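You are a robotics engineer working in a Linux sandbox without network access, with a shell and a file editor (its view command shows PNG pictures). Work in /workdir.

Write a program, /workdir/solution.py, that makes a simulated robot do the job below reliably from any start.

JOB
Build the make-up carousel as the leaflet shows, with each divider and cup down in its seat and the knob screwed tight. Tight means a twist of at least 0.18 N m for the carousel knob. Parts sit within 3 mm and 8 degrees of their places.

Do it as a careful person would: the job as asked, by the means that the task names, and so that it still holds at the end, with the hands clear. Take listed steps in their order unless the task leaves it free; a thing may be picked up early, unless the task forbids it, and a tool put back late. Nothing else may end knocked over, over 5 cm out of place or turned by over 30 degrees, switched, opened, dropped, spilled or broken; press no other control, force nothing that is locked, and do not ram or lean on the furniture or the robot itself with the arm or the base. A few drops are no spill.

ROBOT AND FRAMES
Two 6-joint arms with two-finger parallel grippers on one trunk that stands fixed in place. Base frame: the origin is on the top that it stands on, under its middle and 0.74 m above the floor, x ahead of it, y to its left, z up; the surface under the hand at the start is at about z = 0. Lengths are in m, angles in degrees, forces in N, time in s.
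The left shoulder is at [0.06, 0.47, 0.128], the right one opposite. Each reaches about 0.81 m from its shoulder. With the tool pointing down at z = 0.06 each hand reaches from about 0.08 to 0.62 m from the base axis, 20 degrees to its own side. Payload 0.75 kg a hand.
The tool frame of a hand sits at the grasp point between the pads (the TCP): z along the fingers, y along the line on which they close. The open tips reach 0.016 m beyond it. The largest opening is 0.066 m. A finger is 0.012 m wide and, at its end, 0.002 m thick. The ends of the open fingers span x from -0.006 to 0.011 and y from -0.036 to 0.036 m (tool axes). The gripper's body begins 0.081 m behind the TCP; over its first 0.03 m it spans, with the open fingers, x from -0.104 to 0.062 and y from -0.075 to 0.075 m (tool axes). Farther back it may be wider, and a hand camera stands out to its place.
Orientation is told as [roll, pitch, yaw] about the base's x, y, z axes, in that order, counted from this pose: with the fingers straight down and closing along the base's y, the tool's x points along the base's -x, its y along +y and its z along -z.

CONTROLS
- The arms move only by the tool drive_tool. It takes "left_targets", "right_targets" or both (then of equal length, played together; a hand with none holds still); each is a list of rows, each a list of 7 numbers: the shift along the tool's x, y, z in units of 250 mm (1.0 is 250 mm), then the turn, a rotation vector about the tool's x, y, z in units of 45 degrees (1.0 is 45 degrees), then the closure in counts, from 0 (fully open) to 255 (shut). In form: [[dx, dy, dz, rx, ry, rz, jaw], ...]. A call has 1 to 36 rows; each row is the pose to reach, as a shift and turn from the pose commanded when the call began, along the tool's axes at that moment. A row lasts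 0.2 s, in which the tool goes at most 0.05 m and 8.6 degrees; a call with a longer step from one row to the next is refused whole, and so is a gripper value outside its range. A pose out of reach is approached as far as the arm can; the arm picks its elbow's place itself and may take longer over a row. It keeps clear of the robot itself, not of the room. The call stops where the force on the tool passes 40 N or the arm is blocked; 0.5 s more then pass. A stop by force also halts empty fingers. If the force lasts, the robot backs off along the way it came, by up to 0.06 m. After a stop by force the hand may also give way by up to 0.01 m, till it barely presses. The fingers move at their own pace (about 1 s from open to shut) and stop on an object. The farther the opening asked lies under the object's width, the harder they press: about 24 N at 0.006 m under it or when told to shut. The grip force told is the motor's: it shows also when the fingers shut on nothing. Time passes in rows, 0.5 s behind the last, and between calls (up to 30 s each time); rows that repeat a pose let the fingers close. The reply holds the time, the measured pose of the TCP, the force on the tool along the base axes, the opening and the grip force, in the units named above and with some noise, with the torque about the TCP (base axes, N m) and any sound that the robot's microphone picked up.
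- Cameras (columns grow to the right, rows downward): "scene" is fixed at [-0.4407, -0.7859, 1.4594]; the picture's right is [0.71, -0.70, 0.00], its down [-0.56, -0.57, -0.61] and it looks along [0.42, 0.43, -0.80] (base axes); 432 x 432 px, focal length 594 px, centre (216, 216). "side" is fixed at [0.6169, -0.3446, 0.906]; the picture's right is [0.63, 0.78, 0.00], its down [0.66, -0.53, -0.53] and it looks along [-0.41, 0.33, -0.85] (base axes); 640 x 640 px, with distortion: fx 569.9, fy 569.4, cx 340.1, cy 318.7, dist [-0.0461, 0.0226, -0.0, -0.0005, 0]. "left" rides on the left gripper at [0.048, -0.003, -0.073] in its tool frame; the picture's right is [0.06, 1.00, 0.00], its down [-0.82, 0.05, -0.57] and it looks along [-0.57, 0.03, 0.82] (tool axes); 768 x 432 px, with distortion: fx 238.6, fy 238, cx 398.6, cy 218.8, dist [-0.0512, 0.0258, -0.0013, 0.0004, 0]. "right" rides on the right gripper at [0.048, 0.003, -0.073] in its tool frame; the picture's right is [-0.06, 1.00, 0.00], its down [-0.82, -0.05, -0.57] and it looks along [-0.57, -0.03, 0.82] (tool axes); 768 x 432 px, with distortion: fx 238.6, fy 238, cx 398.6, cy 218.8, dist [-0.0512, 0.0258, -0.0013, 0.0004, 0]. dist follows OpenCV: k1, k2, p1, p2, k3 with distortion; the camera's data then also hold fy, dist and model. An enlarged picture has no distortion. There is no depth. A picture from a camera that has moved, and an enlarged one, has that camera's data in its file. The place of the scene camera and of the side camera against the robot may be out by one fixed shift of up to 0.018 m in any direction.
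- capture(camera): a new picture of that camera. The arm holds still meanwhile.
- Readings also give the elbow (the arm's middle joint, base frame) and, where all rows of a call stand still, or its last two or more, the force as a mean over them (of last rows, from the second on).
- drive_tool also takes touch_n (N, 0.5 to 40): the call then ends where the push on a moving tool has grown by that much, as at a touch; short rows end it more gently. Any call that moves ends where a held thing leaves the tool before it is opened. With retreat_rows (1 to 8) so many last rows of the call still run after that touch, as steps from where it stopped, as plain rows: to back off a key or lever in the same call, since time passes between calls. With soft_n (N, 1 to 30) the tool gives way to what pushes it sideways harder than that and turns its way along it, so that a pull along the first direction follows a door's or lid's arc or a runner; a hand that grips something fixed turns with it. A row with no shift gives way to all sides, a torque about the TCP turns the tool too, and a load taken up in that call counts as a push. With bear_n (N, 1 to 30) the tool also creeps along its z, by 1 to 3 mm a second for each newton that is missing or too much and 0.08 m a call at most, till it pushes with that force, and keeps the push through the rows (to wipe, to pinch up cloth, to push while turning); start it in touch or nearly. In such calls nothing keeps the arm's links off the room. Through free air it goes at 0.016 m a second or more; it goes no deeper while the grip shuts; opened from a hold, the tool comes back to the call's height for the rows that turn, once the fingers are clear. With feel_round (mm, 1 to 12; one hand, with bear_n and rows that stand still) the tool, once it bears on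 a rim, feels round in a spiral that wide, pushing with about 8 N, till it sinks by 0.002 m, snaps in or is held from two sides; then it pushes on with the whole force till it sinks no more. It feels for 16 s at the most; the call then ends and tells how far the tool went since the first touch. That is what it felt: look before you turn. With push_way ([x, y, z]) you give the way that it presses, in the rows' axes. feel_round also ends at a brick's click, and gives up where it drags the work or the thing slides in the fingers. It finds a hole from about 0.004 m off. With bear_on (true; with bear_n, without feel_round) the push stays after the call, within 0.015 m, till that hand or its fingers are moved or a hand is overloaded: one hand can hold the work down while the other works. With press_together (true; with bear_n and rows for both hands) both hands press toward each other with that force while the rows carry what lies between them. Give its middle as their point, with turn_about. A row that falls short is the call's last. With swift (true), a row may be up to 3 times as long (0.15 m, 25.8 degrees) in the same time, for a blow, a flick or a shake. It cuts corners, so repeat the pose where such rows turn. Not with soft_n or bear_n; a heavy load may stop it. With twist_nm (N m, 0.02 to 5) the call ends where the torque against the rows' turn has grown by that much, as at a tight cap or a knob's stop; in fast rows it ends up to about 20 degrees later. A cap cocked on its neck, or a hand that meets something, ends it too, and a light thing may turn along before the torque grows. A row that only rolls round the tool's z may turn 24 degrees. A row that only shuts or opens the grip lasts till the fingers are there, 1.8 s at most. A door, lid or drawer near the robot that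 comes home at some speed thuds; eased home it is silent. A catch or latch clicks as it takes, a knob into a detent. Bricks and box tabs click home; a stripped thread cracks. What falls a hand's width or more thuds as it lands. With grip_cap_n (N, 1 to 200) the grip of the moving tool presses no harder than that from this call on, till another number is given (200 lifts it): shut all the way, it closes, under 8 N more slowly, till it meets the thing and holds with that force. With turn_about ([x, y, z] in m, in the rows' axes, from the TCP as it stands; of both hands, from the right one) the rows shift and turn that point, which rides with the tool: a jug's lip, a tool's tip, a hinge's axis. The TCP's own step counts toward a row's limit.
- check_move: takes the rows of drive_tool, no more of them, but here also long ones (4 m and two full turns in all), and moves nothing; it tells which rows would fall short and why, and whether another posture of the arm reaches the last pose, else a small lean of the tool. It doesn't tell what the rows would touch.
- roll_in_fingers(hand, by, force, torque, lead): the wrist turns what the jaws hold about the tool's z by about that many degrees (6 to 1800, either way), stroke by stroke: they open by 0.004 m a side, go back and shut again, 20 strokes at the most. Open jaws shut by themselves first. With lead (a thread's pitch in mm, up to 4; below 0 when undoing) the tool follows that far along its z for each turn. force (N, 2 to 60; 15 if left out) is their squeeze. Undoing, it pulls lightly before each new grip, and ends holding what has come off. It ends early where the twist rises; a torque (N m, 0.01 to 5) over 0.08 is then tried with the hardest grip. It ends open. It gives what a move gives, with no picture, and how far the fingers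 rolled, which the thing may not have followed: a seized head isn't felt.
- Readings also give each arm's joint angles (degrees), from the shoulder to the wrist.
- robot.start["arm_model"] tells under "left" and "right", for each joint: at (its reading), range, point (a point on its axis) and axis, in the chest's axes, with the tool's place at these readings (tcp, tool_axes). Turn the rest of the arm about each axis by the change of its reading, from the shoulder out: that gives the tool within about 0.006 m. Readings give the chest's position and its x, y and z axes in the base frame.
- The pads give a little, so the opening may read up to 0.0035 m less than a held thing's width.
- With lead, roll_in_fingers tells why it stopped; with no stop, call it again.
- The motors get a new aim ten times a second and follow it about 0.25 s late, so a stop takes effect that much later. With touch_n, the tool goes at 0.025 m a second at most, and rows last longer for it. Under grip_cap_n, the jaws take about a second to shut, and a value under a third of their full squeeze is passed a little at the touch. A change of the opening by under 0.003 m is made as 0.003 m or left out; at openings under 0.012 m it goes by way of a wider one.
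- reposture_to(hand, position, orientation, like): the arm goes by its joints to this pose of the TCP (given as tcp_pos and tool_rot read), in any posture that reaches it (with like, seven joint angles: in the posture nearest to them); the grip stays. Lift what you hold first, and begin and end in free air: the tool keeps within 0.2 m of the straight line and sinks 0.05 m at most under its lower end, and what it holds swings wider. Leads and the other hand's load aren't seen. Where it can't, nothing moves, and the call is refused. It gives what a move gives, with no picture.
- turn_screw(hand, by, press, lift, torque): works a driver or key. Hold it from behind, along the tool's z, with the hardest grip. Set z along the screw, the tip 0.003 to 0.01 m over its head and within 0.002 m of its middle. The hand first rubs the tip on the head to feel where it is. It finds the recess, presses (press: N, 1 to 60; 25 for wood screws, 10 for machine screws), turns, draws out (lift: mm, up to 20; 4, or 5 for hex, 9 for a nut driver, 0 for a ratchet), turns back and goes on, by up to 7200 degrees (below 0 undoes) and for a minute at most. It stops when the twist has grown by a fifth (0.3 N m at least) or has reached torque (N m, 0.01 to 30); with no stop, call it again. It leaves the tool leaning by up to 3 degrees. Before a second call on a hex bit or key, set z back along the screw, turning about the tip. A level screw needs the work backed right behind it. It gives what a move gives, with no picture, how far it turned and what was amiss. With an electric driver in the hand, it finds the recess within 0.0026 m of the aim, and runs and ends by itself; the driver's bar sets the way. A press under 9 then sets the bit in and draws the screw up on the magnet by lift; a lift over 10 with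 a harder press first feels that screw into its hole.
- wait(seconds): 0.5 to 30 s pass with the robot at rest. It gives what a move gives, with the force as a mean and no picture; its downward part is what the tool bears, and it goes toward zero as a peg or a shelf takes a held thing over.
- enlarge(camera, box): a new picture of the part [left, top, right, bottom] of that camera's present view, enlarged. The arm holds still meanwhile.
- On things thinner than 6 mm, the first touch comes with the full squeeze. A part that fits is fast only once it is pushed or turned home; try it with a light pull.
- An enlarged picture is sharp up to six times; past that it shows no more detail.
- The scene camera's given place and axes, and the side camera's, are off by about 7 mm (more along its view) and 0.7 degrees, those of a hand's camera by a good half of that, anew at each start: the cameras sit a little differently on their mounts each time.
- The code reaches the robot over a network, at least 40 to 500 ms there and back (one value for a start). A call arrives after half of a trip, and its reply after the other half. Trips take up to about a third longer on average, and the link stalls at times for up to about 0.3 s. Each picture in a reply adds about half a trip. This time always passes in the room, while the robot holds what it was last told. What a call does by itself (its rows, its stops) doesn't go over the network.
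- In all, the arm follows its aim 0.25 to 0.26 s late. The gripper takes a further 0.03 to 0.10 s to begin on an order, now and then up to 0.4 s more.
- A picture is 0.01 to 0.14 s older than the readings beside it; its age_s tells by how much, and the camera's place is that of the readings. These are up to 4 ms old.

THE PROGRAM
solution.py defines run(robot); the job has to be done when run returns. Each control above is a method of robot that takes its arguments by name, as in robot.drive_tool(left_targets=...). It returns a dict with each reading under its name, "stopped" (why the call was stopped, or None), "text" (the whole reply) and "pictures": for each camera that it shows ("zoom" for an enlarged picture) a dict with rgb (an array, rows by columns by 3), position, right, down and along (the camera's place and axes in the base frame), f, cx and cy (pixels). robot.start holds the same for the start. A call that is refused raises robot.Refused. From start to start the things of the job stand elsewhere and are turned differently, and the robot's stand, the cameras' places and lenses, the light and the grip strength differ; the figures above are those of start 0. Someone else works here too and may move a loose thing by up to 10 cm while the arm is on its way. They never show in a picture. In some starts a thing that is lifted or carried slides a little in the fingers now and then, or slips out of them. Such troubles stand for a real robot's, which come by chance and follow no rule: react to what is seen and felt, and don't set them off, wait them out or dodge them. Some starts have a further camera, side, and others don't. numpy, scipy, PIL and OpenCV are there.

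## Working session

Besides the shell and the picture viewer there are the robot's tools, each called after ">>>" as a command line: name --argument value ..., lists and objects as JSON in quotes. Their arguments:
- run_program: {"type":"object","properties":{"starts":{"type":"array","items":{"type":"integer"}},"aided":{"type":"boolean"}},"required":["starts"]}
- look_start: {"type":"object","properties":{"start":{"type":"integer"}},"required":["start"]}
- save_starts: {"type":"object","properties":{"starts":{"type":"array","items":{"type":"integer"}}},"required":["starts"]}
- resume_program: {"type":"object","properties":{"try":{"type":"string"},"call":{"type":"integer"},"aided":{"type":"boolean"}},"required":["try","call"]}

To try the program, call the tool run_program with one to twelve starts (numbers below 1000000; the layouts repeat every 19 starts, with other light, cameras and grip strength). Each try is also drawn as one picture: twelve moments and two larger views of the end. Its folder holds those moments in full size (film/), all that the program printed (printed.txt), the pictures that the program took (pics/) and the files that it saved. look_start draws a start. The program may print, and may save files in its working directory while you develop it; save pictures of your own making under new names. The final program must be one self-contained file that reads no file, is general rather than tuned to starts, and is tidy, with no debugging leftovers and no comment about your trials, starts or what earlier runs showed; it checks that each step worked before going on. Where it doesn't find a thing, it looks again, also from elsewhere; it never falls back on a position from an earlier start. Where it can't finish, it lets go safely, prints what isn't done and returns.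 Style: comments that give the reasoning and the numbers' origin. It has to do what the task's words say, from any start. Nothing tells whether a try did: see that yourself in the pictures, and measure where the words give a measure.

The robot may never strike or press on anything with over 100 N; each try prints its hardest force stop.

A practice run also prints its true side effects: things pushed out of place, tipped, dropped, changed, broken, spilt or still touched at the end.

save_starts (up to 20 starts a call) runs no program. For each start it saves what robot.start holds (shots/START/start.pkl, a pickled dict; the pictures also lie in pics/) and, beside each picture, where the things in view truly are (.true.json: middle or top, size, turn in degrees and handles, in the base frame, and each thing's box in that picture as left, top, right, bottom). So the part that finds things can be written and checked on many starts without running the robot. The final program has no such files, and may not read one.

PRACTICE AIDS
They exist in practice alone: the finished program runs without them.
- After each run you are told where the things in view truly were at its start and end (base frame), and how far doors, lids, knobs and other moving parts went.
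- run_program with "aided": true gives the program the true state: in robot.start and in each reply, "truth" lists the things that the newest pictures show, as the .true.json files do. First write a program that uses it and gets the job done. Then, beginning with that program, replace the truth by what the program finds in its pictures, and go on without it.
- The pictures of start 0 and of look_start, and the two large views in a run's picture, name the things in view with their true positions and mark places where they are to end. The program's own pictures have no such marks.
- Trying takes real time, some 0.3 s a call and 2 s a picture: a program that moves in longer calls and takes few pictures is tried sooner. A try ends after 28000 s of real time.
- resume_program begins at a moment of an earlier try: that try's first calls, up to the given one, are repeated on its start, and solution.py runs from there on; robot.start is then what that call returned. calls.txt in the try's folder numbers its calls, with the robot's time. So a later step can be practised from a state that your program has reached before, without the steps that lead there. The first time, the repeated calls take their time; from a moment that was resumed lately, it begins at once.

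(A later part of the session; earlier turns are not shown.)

```bash
cd /workdir; cat src/6_arm.py src/7_job.py
```

```text
# ---------------------------------------------------------------------------
# Moving an arm
# ---------------------------------------------------------------------------

# Within the joints' ranges, and away from a straight elbow or wrist, where control is poor.
JOINT_LOW = np.array([-170, -85, 20, -130, 14, -165]) * DEG
JOINT_HIGH = np.array([170, 78, 156, 130, 122, 165]) * DEG
ROW_SHIFT, ROW_TURN = 22.0, 4.5 * DEG  # under half a row's limit, leaving room for the lead
PEG_TOP = BOARD + 10                   # the pegs and rails on the boards
OVER_SMALL_PARTS = BOARD + 64
# How far each joint stays behind its aim for friction, measured in slow moves to and fro.
FRICTION = np.array([0.1, 0.5, 0.25, 0.1, 0.15, 0.1]) * DEG
TOUCH = 7.5  # N upward; going down through free air, friction alone reads up to 5 N
# The robot keeps the hand's rail and camera about so far from the axis of the arm's own base.
RAIL_BERTH, CAMERA_BERTH = 98.0, 82.0
POLE = np.array([(45 * np.cos(a), 45 * np.sin(a), z)
                 for a in np.arange(-4, 5) * 22 * DEG for z in range(0, 420, 15)])


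class Trouble(Exception):
    """A step went wrong in a way that calls for a fresh look and another go."""


def read_pose(reply, side):
    rotation = Rotation.from_euler('xyz', reply[side + '_tool_rot'], degrees=True).as_matrix()
    return pose(1000 * np.array(reply[side + '_tcp_pos']), rotation) @ FINGERS_DOWN


def distance_between(A, B):
    """The shift and the turn from one pose to another, as two magnitudes."""
    v = to_vector(inv(A) @ B)
    return norm(v[:3]), norm(v[3:])


def margin(q):
    """How far the joints are from the nearest of their limits."""
    return min((q - JOINT_LOW).min(), (JOINT_HIGH - q).min())


class Arm:
    """One arm. Its joint angles q are those that the motors read; tool poses are the true ones."""

    def __init__(self, scene, robot, side):
        self.scene, self.robot, self.side = scene, robot, side
        self.shoulder = pose(SHOULDER[side])
        self.command = read_pose(robot.start, side)
        self.mount = inv(self.command) @ camera_pose(robot.start['pictures'][side])
        self.lens = robot.start['pictures'][side]
        # The errors to learn: the base's seat, the joints' zeros and the camera's mount, sized by
        # the robot's description, and a small rest that changes with the posture.
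        self.base = Frame(scene, None, self.shoulder, spread(4, 1.5, 0.4, 0.1))
        self.joints = Joints(scene, self.base, np.array([1.3, 0.6, 0.6, 3.5, 1.2, 4]) * DEG)
        self.tool = Frame(scene, self.joints, IDENTITY, spread(0.25, 0.25, 0.08, 0.08))
        self.camera = Frame(scene, self.tool, self.mount, spread(3.5, 3.5, 0.45, 0.45))
        self.jaw, self.held = 0, None
        self.failures = []  # tool poses at which something went wrong
        self.read(robot.start)
        self.last_seen = self.q
        self.forget_aim()
        scene.arms.append(self)

    @property
    def q(self):
        return self.joints.q

    def read(self, reply):
        self.joints.set(inverse(inv(self.shoulder) @ read_pose(reply, self.side)))
        self.gap = 1000 * reply[self.side + '_finger_gap']

    def pose_at(self, q):
        return self.base.T @ forward(q + self.joints.offsets) @ self.tool.T

    def solve(self, T):
        return inverse(inv(self.base.T) @ T @ inv(self.tool.T)) - self.joints.offsets

    def heading(self, point):
        """The direction from the shoulder to a point."""
        return bearing(point - self.shoulder[:3, 3])

    def drive(self, aims, **options):
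        """Sends tool poses, as the motors count them, as rows. True if they all ran."""
        for first in range(0, len(aims), 36):
            chunk = aims[first:first + 36]
            rows = [(to_vector(inv(self.command) @ T) / np.repeat([250, 45 * DEG], 3)).tolist()
                    + [self.jaw] for T in chunk]
            try:
                self.reply = self.robot.drive_tool(**{self.side + '_targets': rows}, **options)
            except self.robot.Refused as refusal:
                self.forget_aim()
                raise Trouble(f'a move was refused: {refusal}')
            self.command = chunk[-1]
            for arm in self.scene.arms:
                arm.read(self.reply)
            if self.reply['stopped'] or any('out of reach' in key for key in self.reply):
                self.command = read_pose(self.reply, self.side)
                self.forget_aim()
                return False
        return True

    def forget_aim(self):
        self.wanted, self.lead, self.bias = self.q, np.zeros(6), np.zeros(6)

    def follow(self, path, **options):
        """Goes through joint positions, leading each joint by its friction and its past error.

        False if it ends early at the twist that the options ask for.
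        """
        aims = []
        for q in path:
            far, wide = distance_between(forward(self.wanted), forward(q))
            count = int(max(far / ROW_SHIFT, wide / ROW_TURN, abs(q - self.wanted).max() / ROW_TURN))
            # The lead swings over gradually: a joint that hardly has to move must not be jerked.
            self.lead = np.clip(self.lead + 4 * (q - self.wanted), -FRICTION, FRICTION)
            aims += [self.shoulder @ forward(between + self.lead + self.bias)
                     for between in np.linspace(self.wanted, q, count + 2)[1:]]
            self.wanted = q
        # After a long way the arm needs two more rows to come to rest.
        through = self.drive(aims + aims[-1:] * 2 * (len(aims) > 1), **options)
        if self.held and not self.grips(self.held):
            raise Trouble(f'the {self.held.kind} has slipped out')
        if not through and 'torque' not in str(self.reply['stopped']):
            raise Trouble(f'the {self.side} arm stopped: {self.reply["stopped"]}')
        if not self.touches():
            self.bias = np.clip(self.bias + 0.5 * (self.wanted - self.q), -1.5 * DEG, 1.5 * DEG)
        return through

    def grips(self, part):
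        return self.gap > 0.4 * GRIPS[part.kind][0]

    def error(self):
        """How far the load, or else the TCP, is from where it was sent."""
        point = self.held.T[:3, 3] if self.held else np.zeros(3)
        return apply(self.tool.place(), point) - apply(self.aim(), point)

    def touches(self):
        return self.reply[self.side + '_force'][2] > TOUCH

    def aim(self):
        """The tool pose that the arm was last sent to."""
        return self.pose_at(self.wanted)

    def line(self, T, start=None, step=15):
        """Joint positions on the straight way to the tool pose T."""
        start = self.aim() if start is None else start
        way = to_vector(inv(start) @ T)
        count = 1 + int(max(norm(way[:3]) / step, norm(way[3:]) / (3 * DEG)))
        return [self.solve(start @ from_vector(way * k / count)) for k in range(1, count + 1)]

    def go(self, T):
        self.follow(self.line(T))

    def creep(self, T, step):
        """Goes down to T in short steps, each correcting the last. False at a touch."""
        for q in self.line(T, step=step):
            self.follow([q])
            if self.touches() or self.error()[2] > 6:
                return False
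        return True

    def settle(self, T, within):
        """Corrects until the readings are within so many mm of T, sideways."""
        for _ in range(6):
            self.go(T)
            if norm(self.error()[:2]) < within:
                break

    def open_to(self, gap):
        """The fingers' counts run from 0 at the full opening to 255 when shut."""
        self.jaw = float(np.clip(255 * (1 - gap / OPEN), 0, 255))
        self.drive([self.command] * 2)

    def obstacles(self, but=(), other_hand=True):
        """Points on all that this hand must stay clear of."""
        points = [apply(part.place(), part.shape.cloud)
                  for part in self.scene.known(but=[self.held, *but])]
        for other in self.scene.arms:
            if other is not self and other_hand:
                points += [apply(other.tool.place(), body.corners + offset)
                           for body, offset in hand_bodies(other.gap)]
        return np.vstack(points + [POLE])

    def clearance(self, T, points, gap, load=None, floor=PEG_TOP):
        """The least distance of the hand at T, and of its load, from points and surroundings.

        A lower floor than the pegs' tops counts for the fingers alone. The leaflet rises from
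        x = 500 and leans away from the robot.
        """
        points = apply(inv(T), points)
        points = points[norm(points - [0, 0, -50], axis=1) < (240 if load else 160)]
        base = apply(inv(T) @ self.shoulder, np.linspace((0, 0, 0), (0, 0, -128), 9))
        least = min(40, HAND_BODY[0].distance(base).min() - RAIL_BERTH,
                    HAND_CAMERA.distance(base).min() - CAMERA_BERTH)
        for body, offset in hand_bodies(gap):
            x, _, z = apply(T, body.corners + offset).T
            least = min(least, z.min() - (floor if offset.any() else max(floor, PEG_TOP)),
                        (510 + 0.4 * z - x).min(), body.distance(points - offset).min(initial=40))
        if load:
            hull = load.shape.hull
            least = min(least, apply(T @ load.T, hull.corners)[:, 2].min() - floor,
                        hull.distance(apply(inv(load.T), points)).min(initial=least))
        return least

    def raised(self, q, height):
        """The posture q with the tool lifted to `height`, drawn in as far as the reach asks."""
        T = self.pose_at(q)
        T[2, 3] = max(T[2, 3], height)
        inward = self.shoulder[:2, 3] - T[:2, 3]
        while self.solve(T)[2] < min(q[2], 28 * DEG) - 1e-3:
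            T[:2, 3] += 3 * inward / norm(inward)
        return self.solve(T)

    def travel(self, T):
        """Goes to T: up, across and down, no higher than it takes to pass 15 mm clear of all."""
        points, goal = self.obstacles(), self.solve(T)

        def room(q):
            return self.clearance(self.pose_at(q), points, self.gap, self.held)

        wanted = min(15, room(self.q) - 2, room(goal) - 2)
        lowest, best = min(self.aim()[2, 3], T[2, 3]), (-np.inf, None)
        if norm(self.aim()[:2, 3] - T[:2, 3]) > 40:  # small parts may have been moved unseen
            lowest = max(lowest, OVER_SMALL_PARTS + (TIP if self.held is None else 60))
        for height in lowest + np.arange(0, 260, 20):
            above_start, above_goal = self.raised(self.wanted, height), self.raised(goal, height)
            count = 2 + int(abs(above_goal - above_start).max() / (2.2 * DEG))
            across = list(np.linspace(above_start, above_goal, count))
            path = (self.line(self.pose_at(above_start)) + across[1:]
                    + self.line(T, self.pose_at(above_goal)))
            # Only near its ends may the way be as narrow as it is there.
            spare = np.inf
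            for k, q in enumerate(path):
                spare = min(spare, room(q) - min(15, wanted + 4 * min(k, len(path) - 1 - k)))
                if spare < best[0]:
                    break
            best = max(best, (spare, path), key=lambda option: option[0])
            if spare >= 0:
                break
        self.follow(best[1])

    def look(self, points=None):
        """A picture, enlarged to what it takes to show these points, or all above the fingers."""
        box = np.array([[96.0, 0], [700, 340]])
        if points is not None:
            seen = apply(inv(self.camera.place()), points)
            flat = seen[:, :2] / np.maximum(seen[:, 2:], 10)
            flat = flat * (1 + self.lens['dist'][0] * np.minimum((flat**2).sum(1), 1))[:, None]
            pixels = np.clip(flat * self.lens['f'] + [self.lens['cx'], self.lens['cy']],
                             0, [768, 432])
            # The picture comes back as 16 : 9, and sharp up to six times.
            rows = np.clip(max(np.ptp(pixels, axis=0) * [9 / 16, 1]) + 12, 80, 432)
            half = np.array([8 / 9, 0.5]) * rows
            middle = np.clip((pixels.min(0) + pixels.max(0)) / 2, half, [768, 432] - half)
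            box = np.array([middle - half, middle + half])
        reply = self.robot.enlarge(camera=self.side, box=box.round().astype(int).ravel().tolist())
        picture = reply['pictures']['zoom']
        self.arrive(inverse(inv(self.shoulder) @ camera_pose(picture) @ inv(self.mount)))
        return View(self, picture)

    def arrive(self, q):
        """Sets the posture of a picture. The unmodelled rest fades over some 25 degrees of it."""
        kept = np.exp(-norm(q - self.last_seen) / (25 * DEG))
        self.joints.set(q)
        self.last_seen = q
        self.tool.T = from_vector(kept * to_vector(self.tool.T))
        self.scene.covariance[self.tool.slots] *= kept
        self.scene.covariance[:, self.tool.slots] *= kept
        self.tool.loosen(self.tool.sigma * np.sqrt(1 - kept**2))

    def attitude(self, point, swing, tilt):
        """A tool orientation, swung from the direction to the point and tilted outward."""
        return turn('z', self.heading(point) + swing) @ turn('y', -tilt) @ FINGERS_DOWN

    def viewpoint(self, point, distance, swing=0.0, tilt=15 * DEG, floor=PEG_TOP):
        """A free pose near the given one from which the point shows well clear of the fingers."""
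        points = self.obstacles()
        # The part of the picture above the fingertips lies about 12 degrees off the tool's z.
        sight = np.array([-np.sin(12 * DEG), 0, np.cos(12 * DEG)])
        changes = itertools.product((0, 30, 60, 110), (0, 20, -20, 45, -45), (0, 10, -10, 20, 35))
        for farther, aside, flatter in sorted(changes, key=lambda c: c[0] + abs(c[1]) + abs(c[2])):
            T = self.attitude(point, swing + aside * DEG, tilt + flatter * DEG)
            T[:3, 3] = point - T[:3, :3] @ (sight * (distance + farther) + self.mount[:3, 3])
            if (margin(self.solve(T)) > 0
                    and self.clearance(T, points, self.gap, self.held, floor) > 18):
                return T
        return None


# ---------------------------------------------------------------------------
# Getting to know the arms and the table
# ---------------------------------------------------------------------------

KIT = {'foot': 1, 'turntable': 1, 'cup tray': 1, 'cup': 4, 'dish': 1, 'knob': 1, 'divider': 4,
       'ring': 1, 'sleeve': 2}
POST_TOP = 170.0  # nothing on the table is higher, so above it a hand may move unseeing
UNSURE = spread(8, 5, 10, 10)
CONFIRMED = 1.1   # the trust in a part that has fitted in two pictures
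# Pictures of these spots, each some 300 mm across, cover the work area.
SPOTS = [(200, -330), (150, -130), (300, -200), (440, -90), (300, -20),
         (430, 90), (260, 130), (220, 250), (220, 380), (400, -380), (400, 380), (110, 100)]


class Bench:
    """Both arms and all parts: finds the parts, and keeps track of them."""

    def __init__(self, robot):
        self.robot, self.scene = robot, Scene()
        self.left, self.right = (Arm(self.scene, robot, side) for side in ('left', 'right'))
        self.kit = {kind: [Part(self.scene, kind) for _ in range(count)]
                    for kind, count in KIT.items()}
        self.foot, self.turntable, self.tray, self.dish, self.knob = (
            self.kit[kind][0] for kind in ('foot', 'turntable', 'cup tray', 'dish', 'knob'))

    def park(self, arm):
        home = shift(300, 0.72 * arm.shoulder[1, 3], 260)
        if norm(arm.tool.place()[:3, 3] - home[:3, 3]) > 20:
            arm.travel(home @ arm.attitude(home[:3, 3], 0, 10 * DEG))

    def outline(self, camera, parts):
        """Points that bound these parts, with room for how unsure they are from this camera."""
        points = []
        for part in parts:
            doubt = 2.5 * np.sqrt(np.diag(self.scene.expect(camera, part)[1])[:3].max()) + 3
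            corners = part.shape.hull.corners
            outward = corners - part.shape.middle
            points.append(apply(part.place(),
                                corners + doubt * outward / norm(outward, axis=1)[:, None]))
        return np.concatenate(points)

    def other(self, arm):
        return self.right if arm is self.left else self.left

    def nearer(self, point):
        return self.left if point[1] > 0 else self.right

    def clashes(self, shape, T):
        """The parts that one more at T would lie in."""
        return [part for part in self.scene.known()
                if part.shape.hull.distance(apply(inv(part.place()) @ T, [shape.middle]))[0] < 7
                or shape.hull.distance(apply(inv(T), [part.middle()]))[0] < 7]

    def discover(self, view, kind):
        """Seeks parts of a kind all over the picture. Better fits oust poorer ones."""
        shape = SHAPES[kind]
        for score, T in view.search(kind):
            place = view.camera.place() @ T
            clashing = self.clashes(shape, place)
            part = min(self.kit[kind], key=lambda part: (part not in clashing, part.trust))
            if clashing:  # it may be the same part, lying otherwise than was thought
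                better = (clashing == [part] and part.parent is None and score > part.score
                          and abs(place[:3, 2] @ part.T[:3, 2]) < 0.9)
            else:
                better = score > part.trust
            if (better and score > GOOD_FIT + 0.05 and in_work_area(apply(place, shape.middle))
                    and abs(apply(place, shape.cloud)[:, 2].min() - 3) < 25):
                part.reset(None, place, UNSURE)
                part.trust = 0
                view.take(part, T, score)

    def calibrate(self, arm, part):
        """Learns the arm's errors from several sides of a big part that lies level on a board."""
        side = np.sign(arm.shoulder[1, 3])
        for x, y in 2 * [(370, 260), (330, 130), (330, 380), (220, 260), (430, 200)]:
            arm.travel(arm.viewpoint(np.array([x, side * y, 0]), 400, floor=POST_TOP))
            view = arm.look()
            self.discover(view, part.kind)
            if part.T is not None:
                if self.circle(arm, part, [(arm.q, view.measurement)]):
                    return
                part.lose()
        raise Trouble(f'the {part.kind} is not to be found')

    def circle(self, arm, part, log):
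        """Adds views from all round to the log. False if the part has been moved meanwhile."""
        side = np.sign(arm.shoulder[1, 3])
        for swing, tilt in (0, 5), (45, 20), (-45, 10), (-30, 35), (75, 5), (10, 40), (-75, 20):
            self.replay(arm, part, log)
            T = arm.viewpoint(apply(part.place(), [0, 0, 25]), 300, side * swing * DEG, tilt * DEG,
                              floor=POST_TOP - 15)
            if T is not None:
                arm.travel(T)
                view = arm.look(self.outline(arm.camera, [part]))
                if not view.track(part) or view.surprised:
                    return False
                log.append((arm.q, view.measurement))
        self.replay(arm, part, log)
        return True

    def replay(self, arm, part, log):
        """Errors of several degrees are not small: the filter starts over from its best guess."""
        now = arm.q
        for _ in range(2):
            for frame in arm.base, arm.joints, arm.tool, arm.camera:
                frame.reset(frame.parent, frame.T, frame.sigma)
            level = shift(*part.T[:2, 3], BOARD) @ turn('z', bearing(part.T[:, 0]))
            part.reset(None, level, spread(50, 0.2, 0.05, 20))
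            for q, measurement in log:
                arm.arrive(q)
                self.scene.update(arm.camera, part, *measurement)
        arm.arrive(now)

    def scan(self, spot, swing, distance):
        """Looks down at a spot: checks the loose parts that show there, and seeks lost ones."""
        arm = self.nearer(spot)
        self.park(self.other(arm))
        T = arm.viewpoint(spot, distance, swing, 5 * DEG, floor=90)
        if T is None:
            return
        arm.travel(T)
        view = arm.look(spot + 0.45 * distance * np.r_[np.eye(3)[:2], -np.eye(3)[:2]])
        sought = [kind for kind in KIT if min(part.trust for part in self.kit[kind]) < CONFIRMED]
        for part in self.scene.known():
            shown = view.coverage(part.shape, self.scene.expect(arm.camera, part)[0], part)
            if part.parent is None and shown > 0.6 and not view.track(part) and shown > 0.8:
                part.lose()
                sought += [part.kind] * (part.kind not in sought)
        for kind in sought:
            self.discover(view, kind)

    def survey(self):
        """Goes on till every part is found and has been seen a second time, from elsewhere."""
        def doubtful():
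            return [part for part in self.scene.parts if part.trust < CONFIRMED]

        for swing in np.array([0, 45, -45, 20, -20]) * DEG:
            for spot in [part.last_place for part in doubtful() if part.last_place is not None]:
                self.scan(spot * [1, 1, 0], swing, 300)
            for x, y in SPOTS:
                if min(part.trust for part in self.scene.parts) < GOOD_FIT + 0.15:
                    self.scan(np.array([x, y, 0]), swing, 300)
            for aside in np.array([50, -50]) * DEG:
                for part in doubtful():
                    if 0 < part.trust < CONFIRMED:
                        self.scan(part.middle(), swing + aside, 230)
            if not doubtful():
                return
        raise Trouble('not found: ' + ', '.join(sorted({part.kind for part in doubtful()})))
```

```bash
cd /workdir; cat src/8_build.py src/9_run.py
```

```text
# ---------------------------------------------------------------------------
# Picking parts up and seating them
# ---------------------------------------------------------------------------

# Where a part is held: its width there, the height on its axis, and how far the tips go past that.
GRIPS = {'ring': (42, 5.3, 1), 'turntable': (12, 115, 4), 'sleeve': (22, 25, 4),
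         'divider': (4, 48, 5), 'cup tray': (22, 12, 3), 'cup': (32, 35, 4), 'dish': (22, 10.5, 3),
         'knob': (30, 23, 10)}
SPARE = 12.0   # by how much the fingers open wider than the part
BACK = 45.0    # the straight stretch before and after a grip
IN_HAND = spread(1, 0.7, 2, 2)
STUD_TIP, POST_END = 146.0, 133.0  # on the turntable


def grip_pose(kind, tilt):
    """The tool's pose in the part's frame, leaning by `tilt` toward the part's -x."""
    _, height, past = GRIPS[kind]
    return shift(z=height) @ turn('y', -tilt) @ FINGERS_DOWN @ shift(z=past - TIP)


def symmetries(shape):
    """The turns that leave a part as it was. Plain cream parts also go in upside down."""
    count = shape.symmetry or 24
    turns = [turn('z', 2 * np.pi * k / count) for k in range(count)]
    over = shift(z=shape.height) @ turn('x', np.pi)
    return turns + [over @ T for T in turns if shape.colour == 'cream']


class Seat:
    """A place T on a parent part, or on the table.

    Higher than `free` above it, the part can go sideways; from `entry` down it is a close fit.
    """

    def __init__(self, parent, T, free, entry):
        self.parent, self.T, self.free, self.entry = parent, T, free, entry
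        self.part = None

    def place(self):
        return self.parent.place() @ self.T if self.parent else self.T

    def miss(self, part):
        """Where the part's middle is against its place, and how far its axis leans."""
        T = inv(self.place()) @ part.place()
        return apply(T, part.shape.middle) - part.shape.middle, min(lean(T), np.pi - lean(T))

    def holds(self, part):
        """The job's limits of 3 mm and 8 degrees, less the error of seeing."""
        offset, tilt = self.miss(part)
        return norm(offset[:2]) < 2.7 and abs(offset[2]) < 2 and tilt < 6 * DEG


class Fitter(Bench):
    """Puts parts in their seats."""

    def ease(self, arm, poses, points, gap, floor=PEG_TOP):
        """How comfortable these tool poses are: up to about 2, and below 0 if they won't do."""
        joints = [arm.solve(T) for T in poses]
        reach = min(margin(q) for q in joints) / DEG
        if reach < 1.5:
            return -1
        room = min(arm.clearance(T, points, gap, floor=floor) for T in poses)
        if room < 1.5:
            return -1
        twist = abs(joints[0][3]) + abs(joints[0][5]) / 2
        ease = max(0.05, min(room, 10) / 10 + min(reach, 14) / 14 - 0.2 * twist)
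        for failure in arm.failures:  # rather close the fingers another way, or lean otherwise
            T = inv(failure) @ poses[0]
            if norm(T[:3, 3]) < BACK + 15:
                ease *= 1 - T[1, 1]**8 * (0.7 if T[0, 0] > 0.95 else 0.4)
        return ease

    def best_pick(self, arm, part, grip):
        """The easiest of the like grips on a part: its ease, and the tool's pose on the part."""
        points, gap = arm.obstacles(other_hand=False), GRIPS[part.kind][0] + SPARE
        ground = apply(part.place(), part.shape.cloud)[:, 2].min()
        options = []
        for hold in (like @ grip for like in symmetries(part.shape)):
            T = part.place() @ hold
            ease = self.ease(arm, [T, T @ shift(z=-BACK), shift(z=BACK) @ T], points, gap, ground - 1)
            options.append((ease * (1 - abs(T[2, 1])), hold))
        return max(options, key=lambda option: option[0])

    def best_seat(self, arm, part, grip, seats):
        """The easiest way to seat a part held by `grip`: its ease, the seat and the part's turn."""
        points, gap = arm.obstacles([part], other_hand=False), GRIPS[part.kind][0] + SPARE
        options = []
        for seat, like in itertools.product(seats, symmetries(part.shape)):
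            T = seat.place() @ like @ grip
            poses = [T, T @ shift(z=-BACK), shift(z=seat.free + 15) @ T]
            options.append((self.ease(arm, poses, points, gap, floor=0), seat, like))
        return max(options, key=lambda option: option[0])

    def plan(self, parts, seats):
        """The arm, part and grip that suit best both where the part lies and where it goes.

        If no grip suits both, it is the best one for picking up, and has to be changed on the way.
        """
        best = 0, None
        tilts = sorted(range(-70, 71, 10), key=lambda tilt: abs(tilt - 22))
        for tilt, arm in itertools.product(tilts, self.scene.arms):
            grip, weight = grip_pose(parts[0].kind, tilt * DEG), 1 - abs(tilt - 22) / 120
            seating = None
            for part in parts:
                picking, hold = self.best_pick(arm, part, grip)
                if picking * weight > best[0]:
                    seating = seating or self.best_seat(arm, part, grip, seats)
                    merit = max(min(picking, seating[0]), 0.01 * picking) * weight
                    best = max(best, (merit, (arm, part, hold)), key=lambda option: option[0])
        if best[1] is None:
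            for part in parts:
                part.lose()
            raise Trouble(f'no way to grip a {parts[0].kind}')
        return best[1]

    def observe(self, arm, parts):
        view = arm.look(self.outline(arm.camera, parts))
        return [view.track(part) for part in parts]

    def approach(self, arm, part, hold, others=()):
        """Brings the open fingers in along their length, looking as they go."""
        arm.open_to(GRIPS[part.kind][0] + SPARE)
        arm.travel(part.place() @ hold @ shift(z=-BACK))
        for back in 22, 0:
            if not any(self.observe(arm, [*others, part])):
                part.lose()
                raise Trouble(f'the {part.kind} has been moved')
            if not arm.creep(part.place() @ hold @ shift(z=-back), 8 if back else 3):
                raise Trouble(f'something is in the way of the grip on the {part.kind}')
        self.observe(arm, [*others, part])
        arm.settle(part.place() @ hold, 1)

    def shut_on(self, arm, part):
        """The pads give, so the opening reads up to 3.5 mm less than the part's width."""
        arm.open_to(0)
        if not (arm.grips(part) and -4.5 < arm.gap - GRIPS[part.kind][0] < 2):
            raise Trouble(f'the fingers missed the {part.kind}')

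    def grasp(self, arm, part, hold):
        self.park(self.other(arm))
        self.approach(arm, part, hold)
        self.shut_on(arm, part)
        part.hand_over(arm.tool, IN_HAND)

    def fetch(self, arm, part, hold):
        self.grasp(arm, part, hold)
        arm.held = part
        arm.go(shift(z=BACK) @ arm.aim())
        self.observe(arm, [part])

    def watch(self, arm):
        """Takes the free hand's camera to where it sees the whole carousel from the side."""
        if arm.jaw:
            arm.open_to(OPEN)
        T = arm.viewpoint(apply(self.foot.place(), [0, 0, 100]), 310, tilt=35 * DEG)
        if T is not None and distance_between(T, arm.tool.place())[0] > 20:
            arm.travel(T)

    def check(self, part, seat):
        """Both cameras look at a part and at what it goes on."""
        supports = [seat.parent]
        if seat.parent not in (self.foot, self.turntable):
            supports.insert(0, self.turntable)
        supports[0].loosen(spread(0.4, 0.05, 0.2, 2))  # the foot slides, the turntable spins
        for loose in supports[1:] + [part]:
            loose.loosen(spread(0.2, 0.2, 0.4, 0.7))
        return [self.observe(arm, supports + [part])
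                for arm in sorted(self.scene.arms, key=lambda arm: arm.held is not part)]

    def insert(self, arm, part, seat, like):
        def goal(height):
            return seat.place() @ shift(z=height) @ like @ inv(part.T)

        arm.travel(goal(seat.free + 20))
        self.watch(self.other(arm))
        if not any(seen[0] for seen in self.check(part, seat)) and seat.parent is self.foot:
            self.foot.lose()
            raise Trouble('the foot has been moved')
        arm.creep(goal(seat.free + 5), 4)
        for _ in range(4):
            self.check(part, seat)
            arm.creep(goal(seat.entry + 4), 4)
            arm.settle(goal(seat.entry + 3.5), 0.6)
            if arm.creep(goal(seat.entry - 6), 2):
                self.check(part, seat)
                arm.creep(goal(min(4, seat.entry - 7)), 8)
                arm.creep(goal(-4), 1.5)
            self.check(part, seat)
            if seat.miss(part)[0][2] < 3.5:
                return
            arm.go(goal(seat.entry + 12))
        raise Trouble(f'the {part.kind} does not go in')

    def release(self, arm, part, parent):
        part.hand_over(parent, IN_HAND)
        arm.held = None
        arm.open_to(GRIPS[part.kind][0] + SPARE)
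        arm.go(arm.aim() @ shift(z=-BACK))

    def set_down(self, arm):
        """Stands the held part on a free spot, handy for the arm that is nearer to the carousel."""
        part, points = arm.held, arm.obstacles(other_hand=False)[:, :2]
        shoulder = self.nearer(self.foot.middle()).shoulder[:2, 3]

        def merit(spot):
            free = norm(points - spot, axis=1).min() - part.shape.radius
            return min(free, 70) - 0.15 * abs(norm(shoulder - spot) - 380)

        spots = sorted(itertools.product(range(130, 440, 30), range(-360, 361, 30)), key=merit)
        self.park(self.other(arm))
        for spot in spots[:-100:-1]:
            ease, seat, like = self.best_seat(arm, part, inv(part.T),
                                              [Seat(None, shift(*spot), PEG_TOP, 0)])
            if ease > 0.5:
                goal = seat.place() @ like @ inv(part.T)
                arm.travel(shift(z=PEG_TOP + 12) @ goal)
                if arm.creep(shift(z=BOARD + 3) @ goal, 2):  # else it has come down on a peg
                    arm.creep(shift(z=-4) @ goal, 1.5)
                    self.release(arm, part, None)
                    self.observe(arm, [part])
                    return
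                arm.go(shift(z=PEG_TOP + 12) @ goal)
        raise Trouble(f'no place to put the {part.kind} down')

    def mount(self, kind, seats):
        """Takes one more part of a kind to one of these seats, or at least a step nearer to it."""
        self.survey()
        if not any(arm.held for arm in self.scene.arms):
            loose = [part for part in self.kit[kind] if part.seat is None]
            self.fetch(*self.plan([part for part in loose if part.parent] or loose, seats))
        arm = self.left if self.left.held else self.right
        part = arm.held
        ease, seat, like = self.best_seat(arm, part, inv(part.T), seats)
        if ease < 0:
            self.set_down(arm)
            return
        self.insert(arm, part, seat, like)
        self.release(arm, part, seat.parent)
        self.check(part, seat)
        if not seat.holds(part):
            raise Trouble(f'the {part.kind} is not down in its seat')
        seat.part, part.seat = part, seat

    def spin(self, angle):
        """Turns the turntable by its post."""
        turntable, options = self.turntable, []
        way = [turn('z', part) for part in np.linspace(0, angle, 20)]
        for arm in self.scene.arms:
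            points = arm.obstacles(other_hand=False)
            for tilt, like in itertools.product((10, 20, 30), symmetries(turntable.shape)):
                hold = like @ grip_pose('turntable', tilt * DEG)
                poses = [turntable.place() @ T @ hold @ shift(z=-back)
                         for T in (way[0], way[10], way[-1]) for back in (0, BACK)]
                if np.ptp([arm.solve(T)[5] for T in poses]) < np.pi:
                    options.append((self.ease(arm, poses[:1] + poses[1::2], points, 24), arm, hold))
        _, arm, hold = max(options, key=lambda option: option[0])
        self.grasp(arm, turntable, hold)
        start = turntable.place()
        arm.follow([arm.solve(start @ T @ inv(start) @ arm.aim()) for T in way])
        self.release(arm, turntable, self.foot)
        self.observe(arm, [turntable])


# ---------------------------------------------------------------------------
# The leaflet's steps
# ---------------------------------------------------------------------------

PITCH = 1.0           # the knob sinks by this much in a turn
THREAD = 6.0          # and by this much from where it first rests on the stud
STROKE = 150 * DEG    # the wrist rolls this far either way
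TIGHT = 0.24          # N m: a third over the job's 0.18; the pads begin to slip at about 0.35


class Job(Fitter):
    def __init__(self, robot):
        super().__init__(robot)

        def on_post(z):
            return [Seat(self.turntable, shift(z=z), STUD_TIP - z, POST_END - z)]

        quarters = symmetries(self.turntable.shape)
        self.steps = [
            ('ring', [Seat(self.foot, shift(z=16), 35, 35)]),
            ('turntable', [Seat(self.foot, shift(z=25), 26, 26)]),
            ('sleeve', on_post(30)),
            ('divider', [Seat(self.turntable, T @ shift(47.8, 0, FLOOR), 27, 11) for T in quarters]),
            ('cup tray', on_post(64)),
            ('sleeve', on_post(84)),
            ('cup', [Seat(self.tray, T @ shift(SEAT, SEAT, FLOOR), 10, 10) for T in quarters]),
            ('dish', on_post(118)),
            ('knob', [Seat(self.dish, shift(z=16 + THREAD), 6, 6)])]

    def present(self, slots):
        """The post bars the way to the far slots, so a free one is turned toward the dividers."""
        divider = next(part for part in self.kit['divider'] if part.seat is None)
        for _ in range(3):
            centre = self.turntable.place()[:3, 3]
            toward = self.nearer(divider.middle()).heading(centre) + np.pi
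            angle = min(((toward - bearing(slot.place()[:3, 3] - centre) + np.pi) % (2 * np.pi) - np.pi
                         for slot in slots), key=abs)
            if abs(angle) < 52 * DEG:
                return
            self.spin(np.clip(angle + np.sign(angle) * 45 * DEG, -90 * DEG, 90 * DEG))

    def steady(self, arm):
        """Pinches the outer end of a divider, so that the turntable can't turn with the knob."""
        sweep = [apply(self.knob.place() @ like @ grip_pose('knob', 0), body.corners + offset)
                 for like in symmetries(self.knob.shape) for body, offset in hand_bodies(OPEN)]
        points, options = np.vstack([arm.obstacles(other_hand=False)] + sweep), []
        for divider, tilt in itertools.product(self.kit['divider'], range(30, 80, 10)):
            for like in symmetries(divider.shape):
                hold = like @ shift(-20, 0, 29) @ turn('y', -tilt * DEG) @ FINGERS_DOWN @ shift(z=-TIP)
                T = divider.place() @ hold
                options.append((self.ease(arm, [T, T @ shift(z=-BACK)], points, 16), divider, hold))
        ease, divider, hold = max(options, key=lambda option: option[0])
        if ease < 0:
            raise Trouble('no divider is within reach to hold the turntable by')
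        self.approach(arm, divider, hold, [self.turntable])
        self.shut_on(arm, divider)

    def over_knob(self, arm, roll):
        """The posture that grips the knob, as upright as the reach allows."""
        _, height, past = GRIPS['knob']
        head = apply(self.knob.place(), [0, 0, height])
        for tilt in np.arange(0, 20, 0.25) * DEG:
            q = arm.solve(shift(*head) @ arm.attitude(head, 0, tilt) @ shift(z=past - TIP))
            if q[2] > 13 * DEG:
                break
        return np.r_[q[:5], roll]

    def stroke(self, arm, start, angle, step, twist):
        """Grips the knob and turns it, following the thread down. True if the twist stops it."""
        arm.follow([self.over_knob(arm, start)])
        self.turntable.loosen(spread(0.5, 0.1, 0.2, 2))
        self.knob.loosen(spread(0.3, 1, 0.3, 0))
        self.observe(arm, [self.dish, self.knob])
        arm.settle(arm.pose_at(self.over_knob(arm, start)), 0.5)
        self.shut_on(arm, self.knob)
        way = [arm.aim() @ turn('z', a) @ shift(z=PITCH * a / (2 * np.pi))
               for a in np.arange(step, angle, step)]
        stopped = not arm.follow([arm.solve(T) for T in way], twist_nm=twist)
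        arm.open_to(GRIPS['knob'][0] + SPARE)
        return stopped

    def fasten(self):
        """Runs the knob down in long strokes, then tightens it in slow ones, which stop exactly."""
        arm = self.nearer(self.knob.middle())
        self.park(arm)
        self.steady(self.other(arm))
        picks = [self.best_pick(arm, self.knob, grip_pose('knob', tilt * DEG)) for tilt in (5, 20)]
        hold = max(picks, key=lambda pick: pick[0])[1]
        self.approach(arm, self.knob, hold, [self.dish])
        arm.follow([self.over_knob(arm, 0)])
        for _ in range(14):
            if (self.stroke(arm, -STROKE, 2 * STROKE, 4.3 * DEG, 0.1)
                    and self.knob.seat.miss(self.knob)[0][2] < 1.8 - THREAD):
                break
        else:
            raise Trouble('the knob does not run down its thread')
        if not any(self.stroke(arm, 0, 32 * DEG, DEG, twist) for twist in (TIGHT, TIGHT, 0.2)):
            raise Trouble('the knob does not get tight')
        arm.go(self.knob.place() @ hold)
        self.let_go()
        return True

    def let_go(self):
        """Opens the empty hands and draws them back along their fingers."""
        for arm in sorted(self.scene.arms, key=lambda arm: -arm.tool.place()[2, 3]):
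            if arm.held is None and arm.tool.place()[2, 3] < 220:
                arm.open_to(min(OPEN, max(arm.gap + SPARE * (arm.jaw == 255), 16)))
                arm.go(arm.aim() @ shift(z=-BACK))

    def recover(self):
        """Gets both hands clear after trouble, and notes where it arose."""
        for arm in self.scene.arms:
            arm.failures.append(arm.aim())
            if arm.held and not arm.grips(arm.held):
                arm.held.lose()
                arm.held = None
            if arm.held:
                rise = POST_TOP + 15 - arm.held.place()[2, 3]
                arm.go(arm.pose_at(arm.raised(arm.wanted, arm.aim()[2, 3] + rise)))
        self.let_go()

    def persist(self, step, *arguments):
        """Tries a step till it returns True."""
        trouble = None
        for _ in range(7):
            try:
                if trouble:
                    self.recover()
                trouble = None
                if step(*arguments):
                    self.left.failures, self.right.failures = [], []
                    return
            except Trouble as error:
                trouble = error
        raise trouble or Trouble('no grip will do')

    def fill(self, kind, seats):
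        free = [seat for seat in seats if seat.part is None]
        if kind == 'divider' and not (self.left.held or self.right.held):
            self.survey()
            self.present(free)
        self.mount(kind, free)
        return any(seat.part for seat in free)

    def learn(self, arm, part):
        self.park(self.other(arm))
        self.calibrate(arm, part)
        return True

    def build(self):
        self.persist(self.learn, self.left, self.turntable)
        self.persist(self.learn, self.right, self.tray)
        for kind, seats in self.steps:
            for _ in seats:
                self.persist(self.fill, kind, seats)
        self.persist(self.fasten)

    def withdraw(self):
        """Puts down what is still held, and takes both hands away from the work."""
        for arm in self.scene.arms:
            with contextlib.suppress(Trouble):
                if arm.held:
                    self.set_down(arm)
                self.park(arm)


def run(robot):
    job = Job(robot)
    try:
        job.build()
    except Trouble as trouble:
        with contextlib.suppress(Trouble):
            job.recover()
        missing = [kind for kind, seats in job.steps for seat in seats if seat.part is None]
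        print(f'Stopped because {trouble}. Not in place: {", ".join(missing) or "nothing"}. '
              'The knob is not tight.')
    job.withdraw()
```

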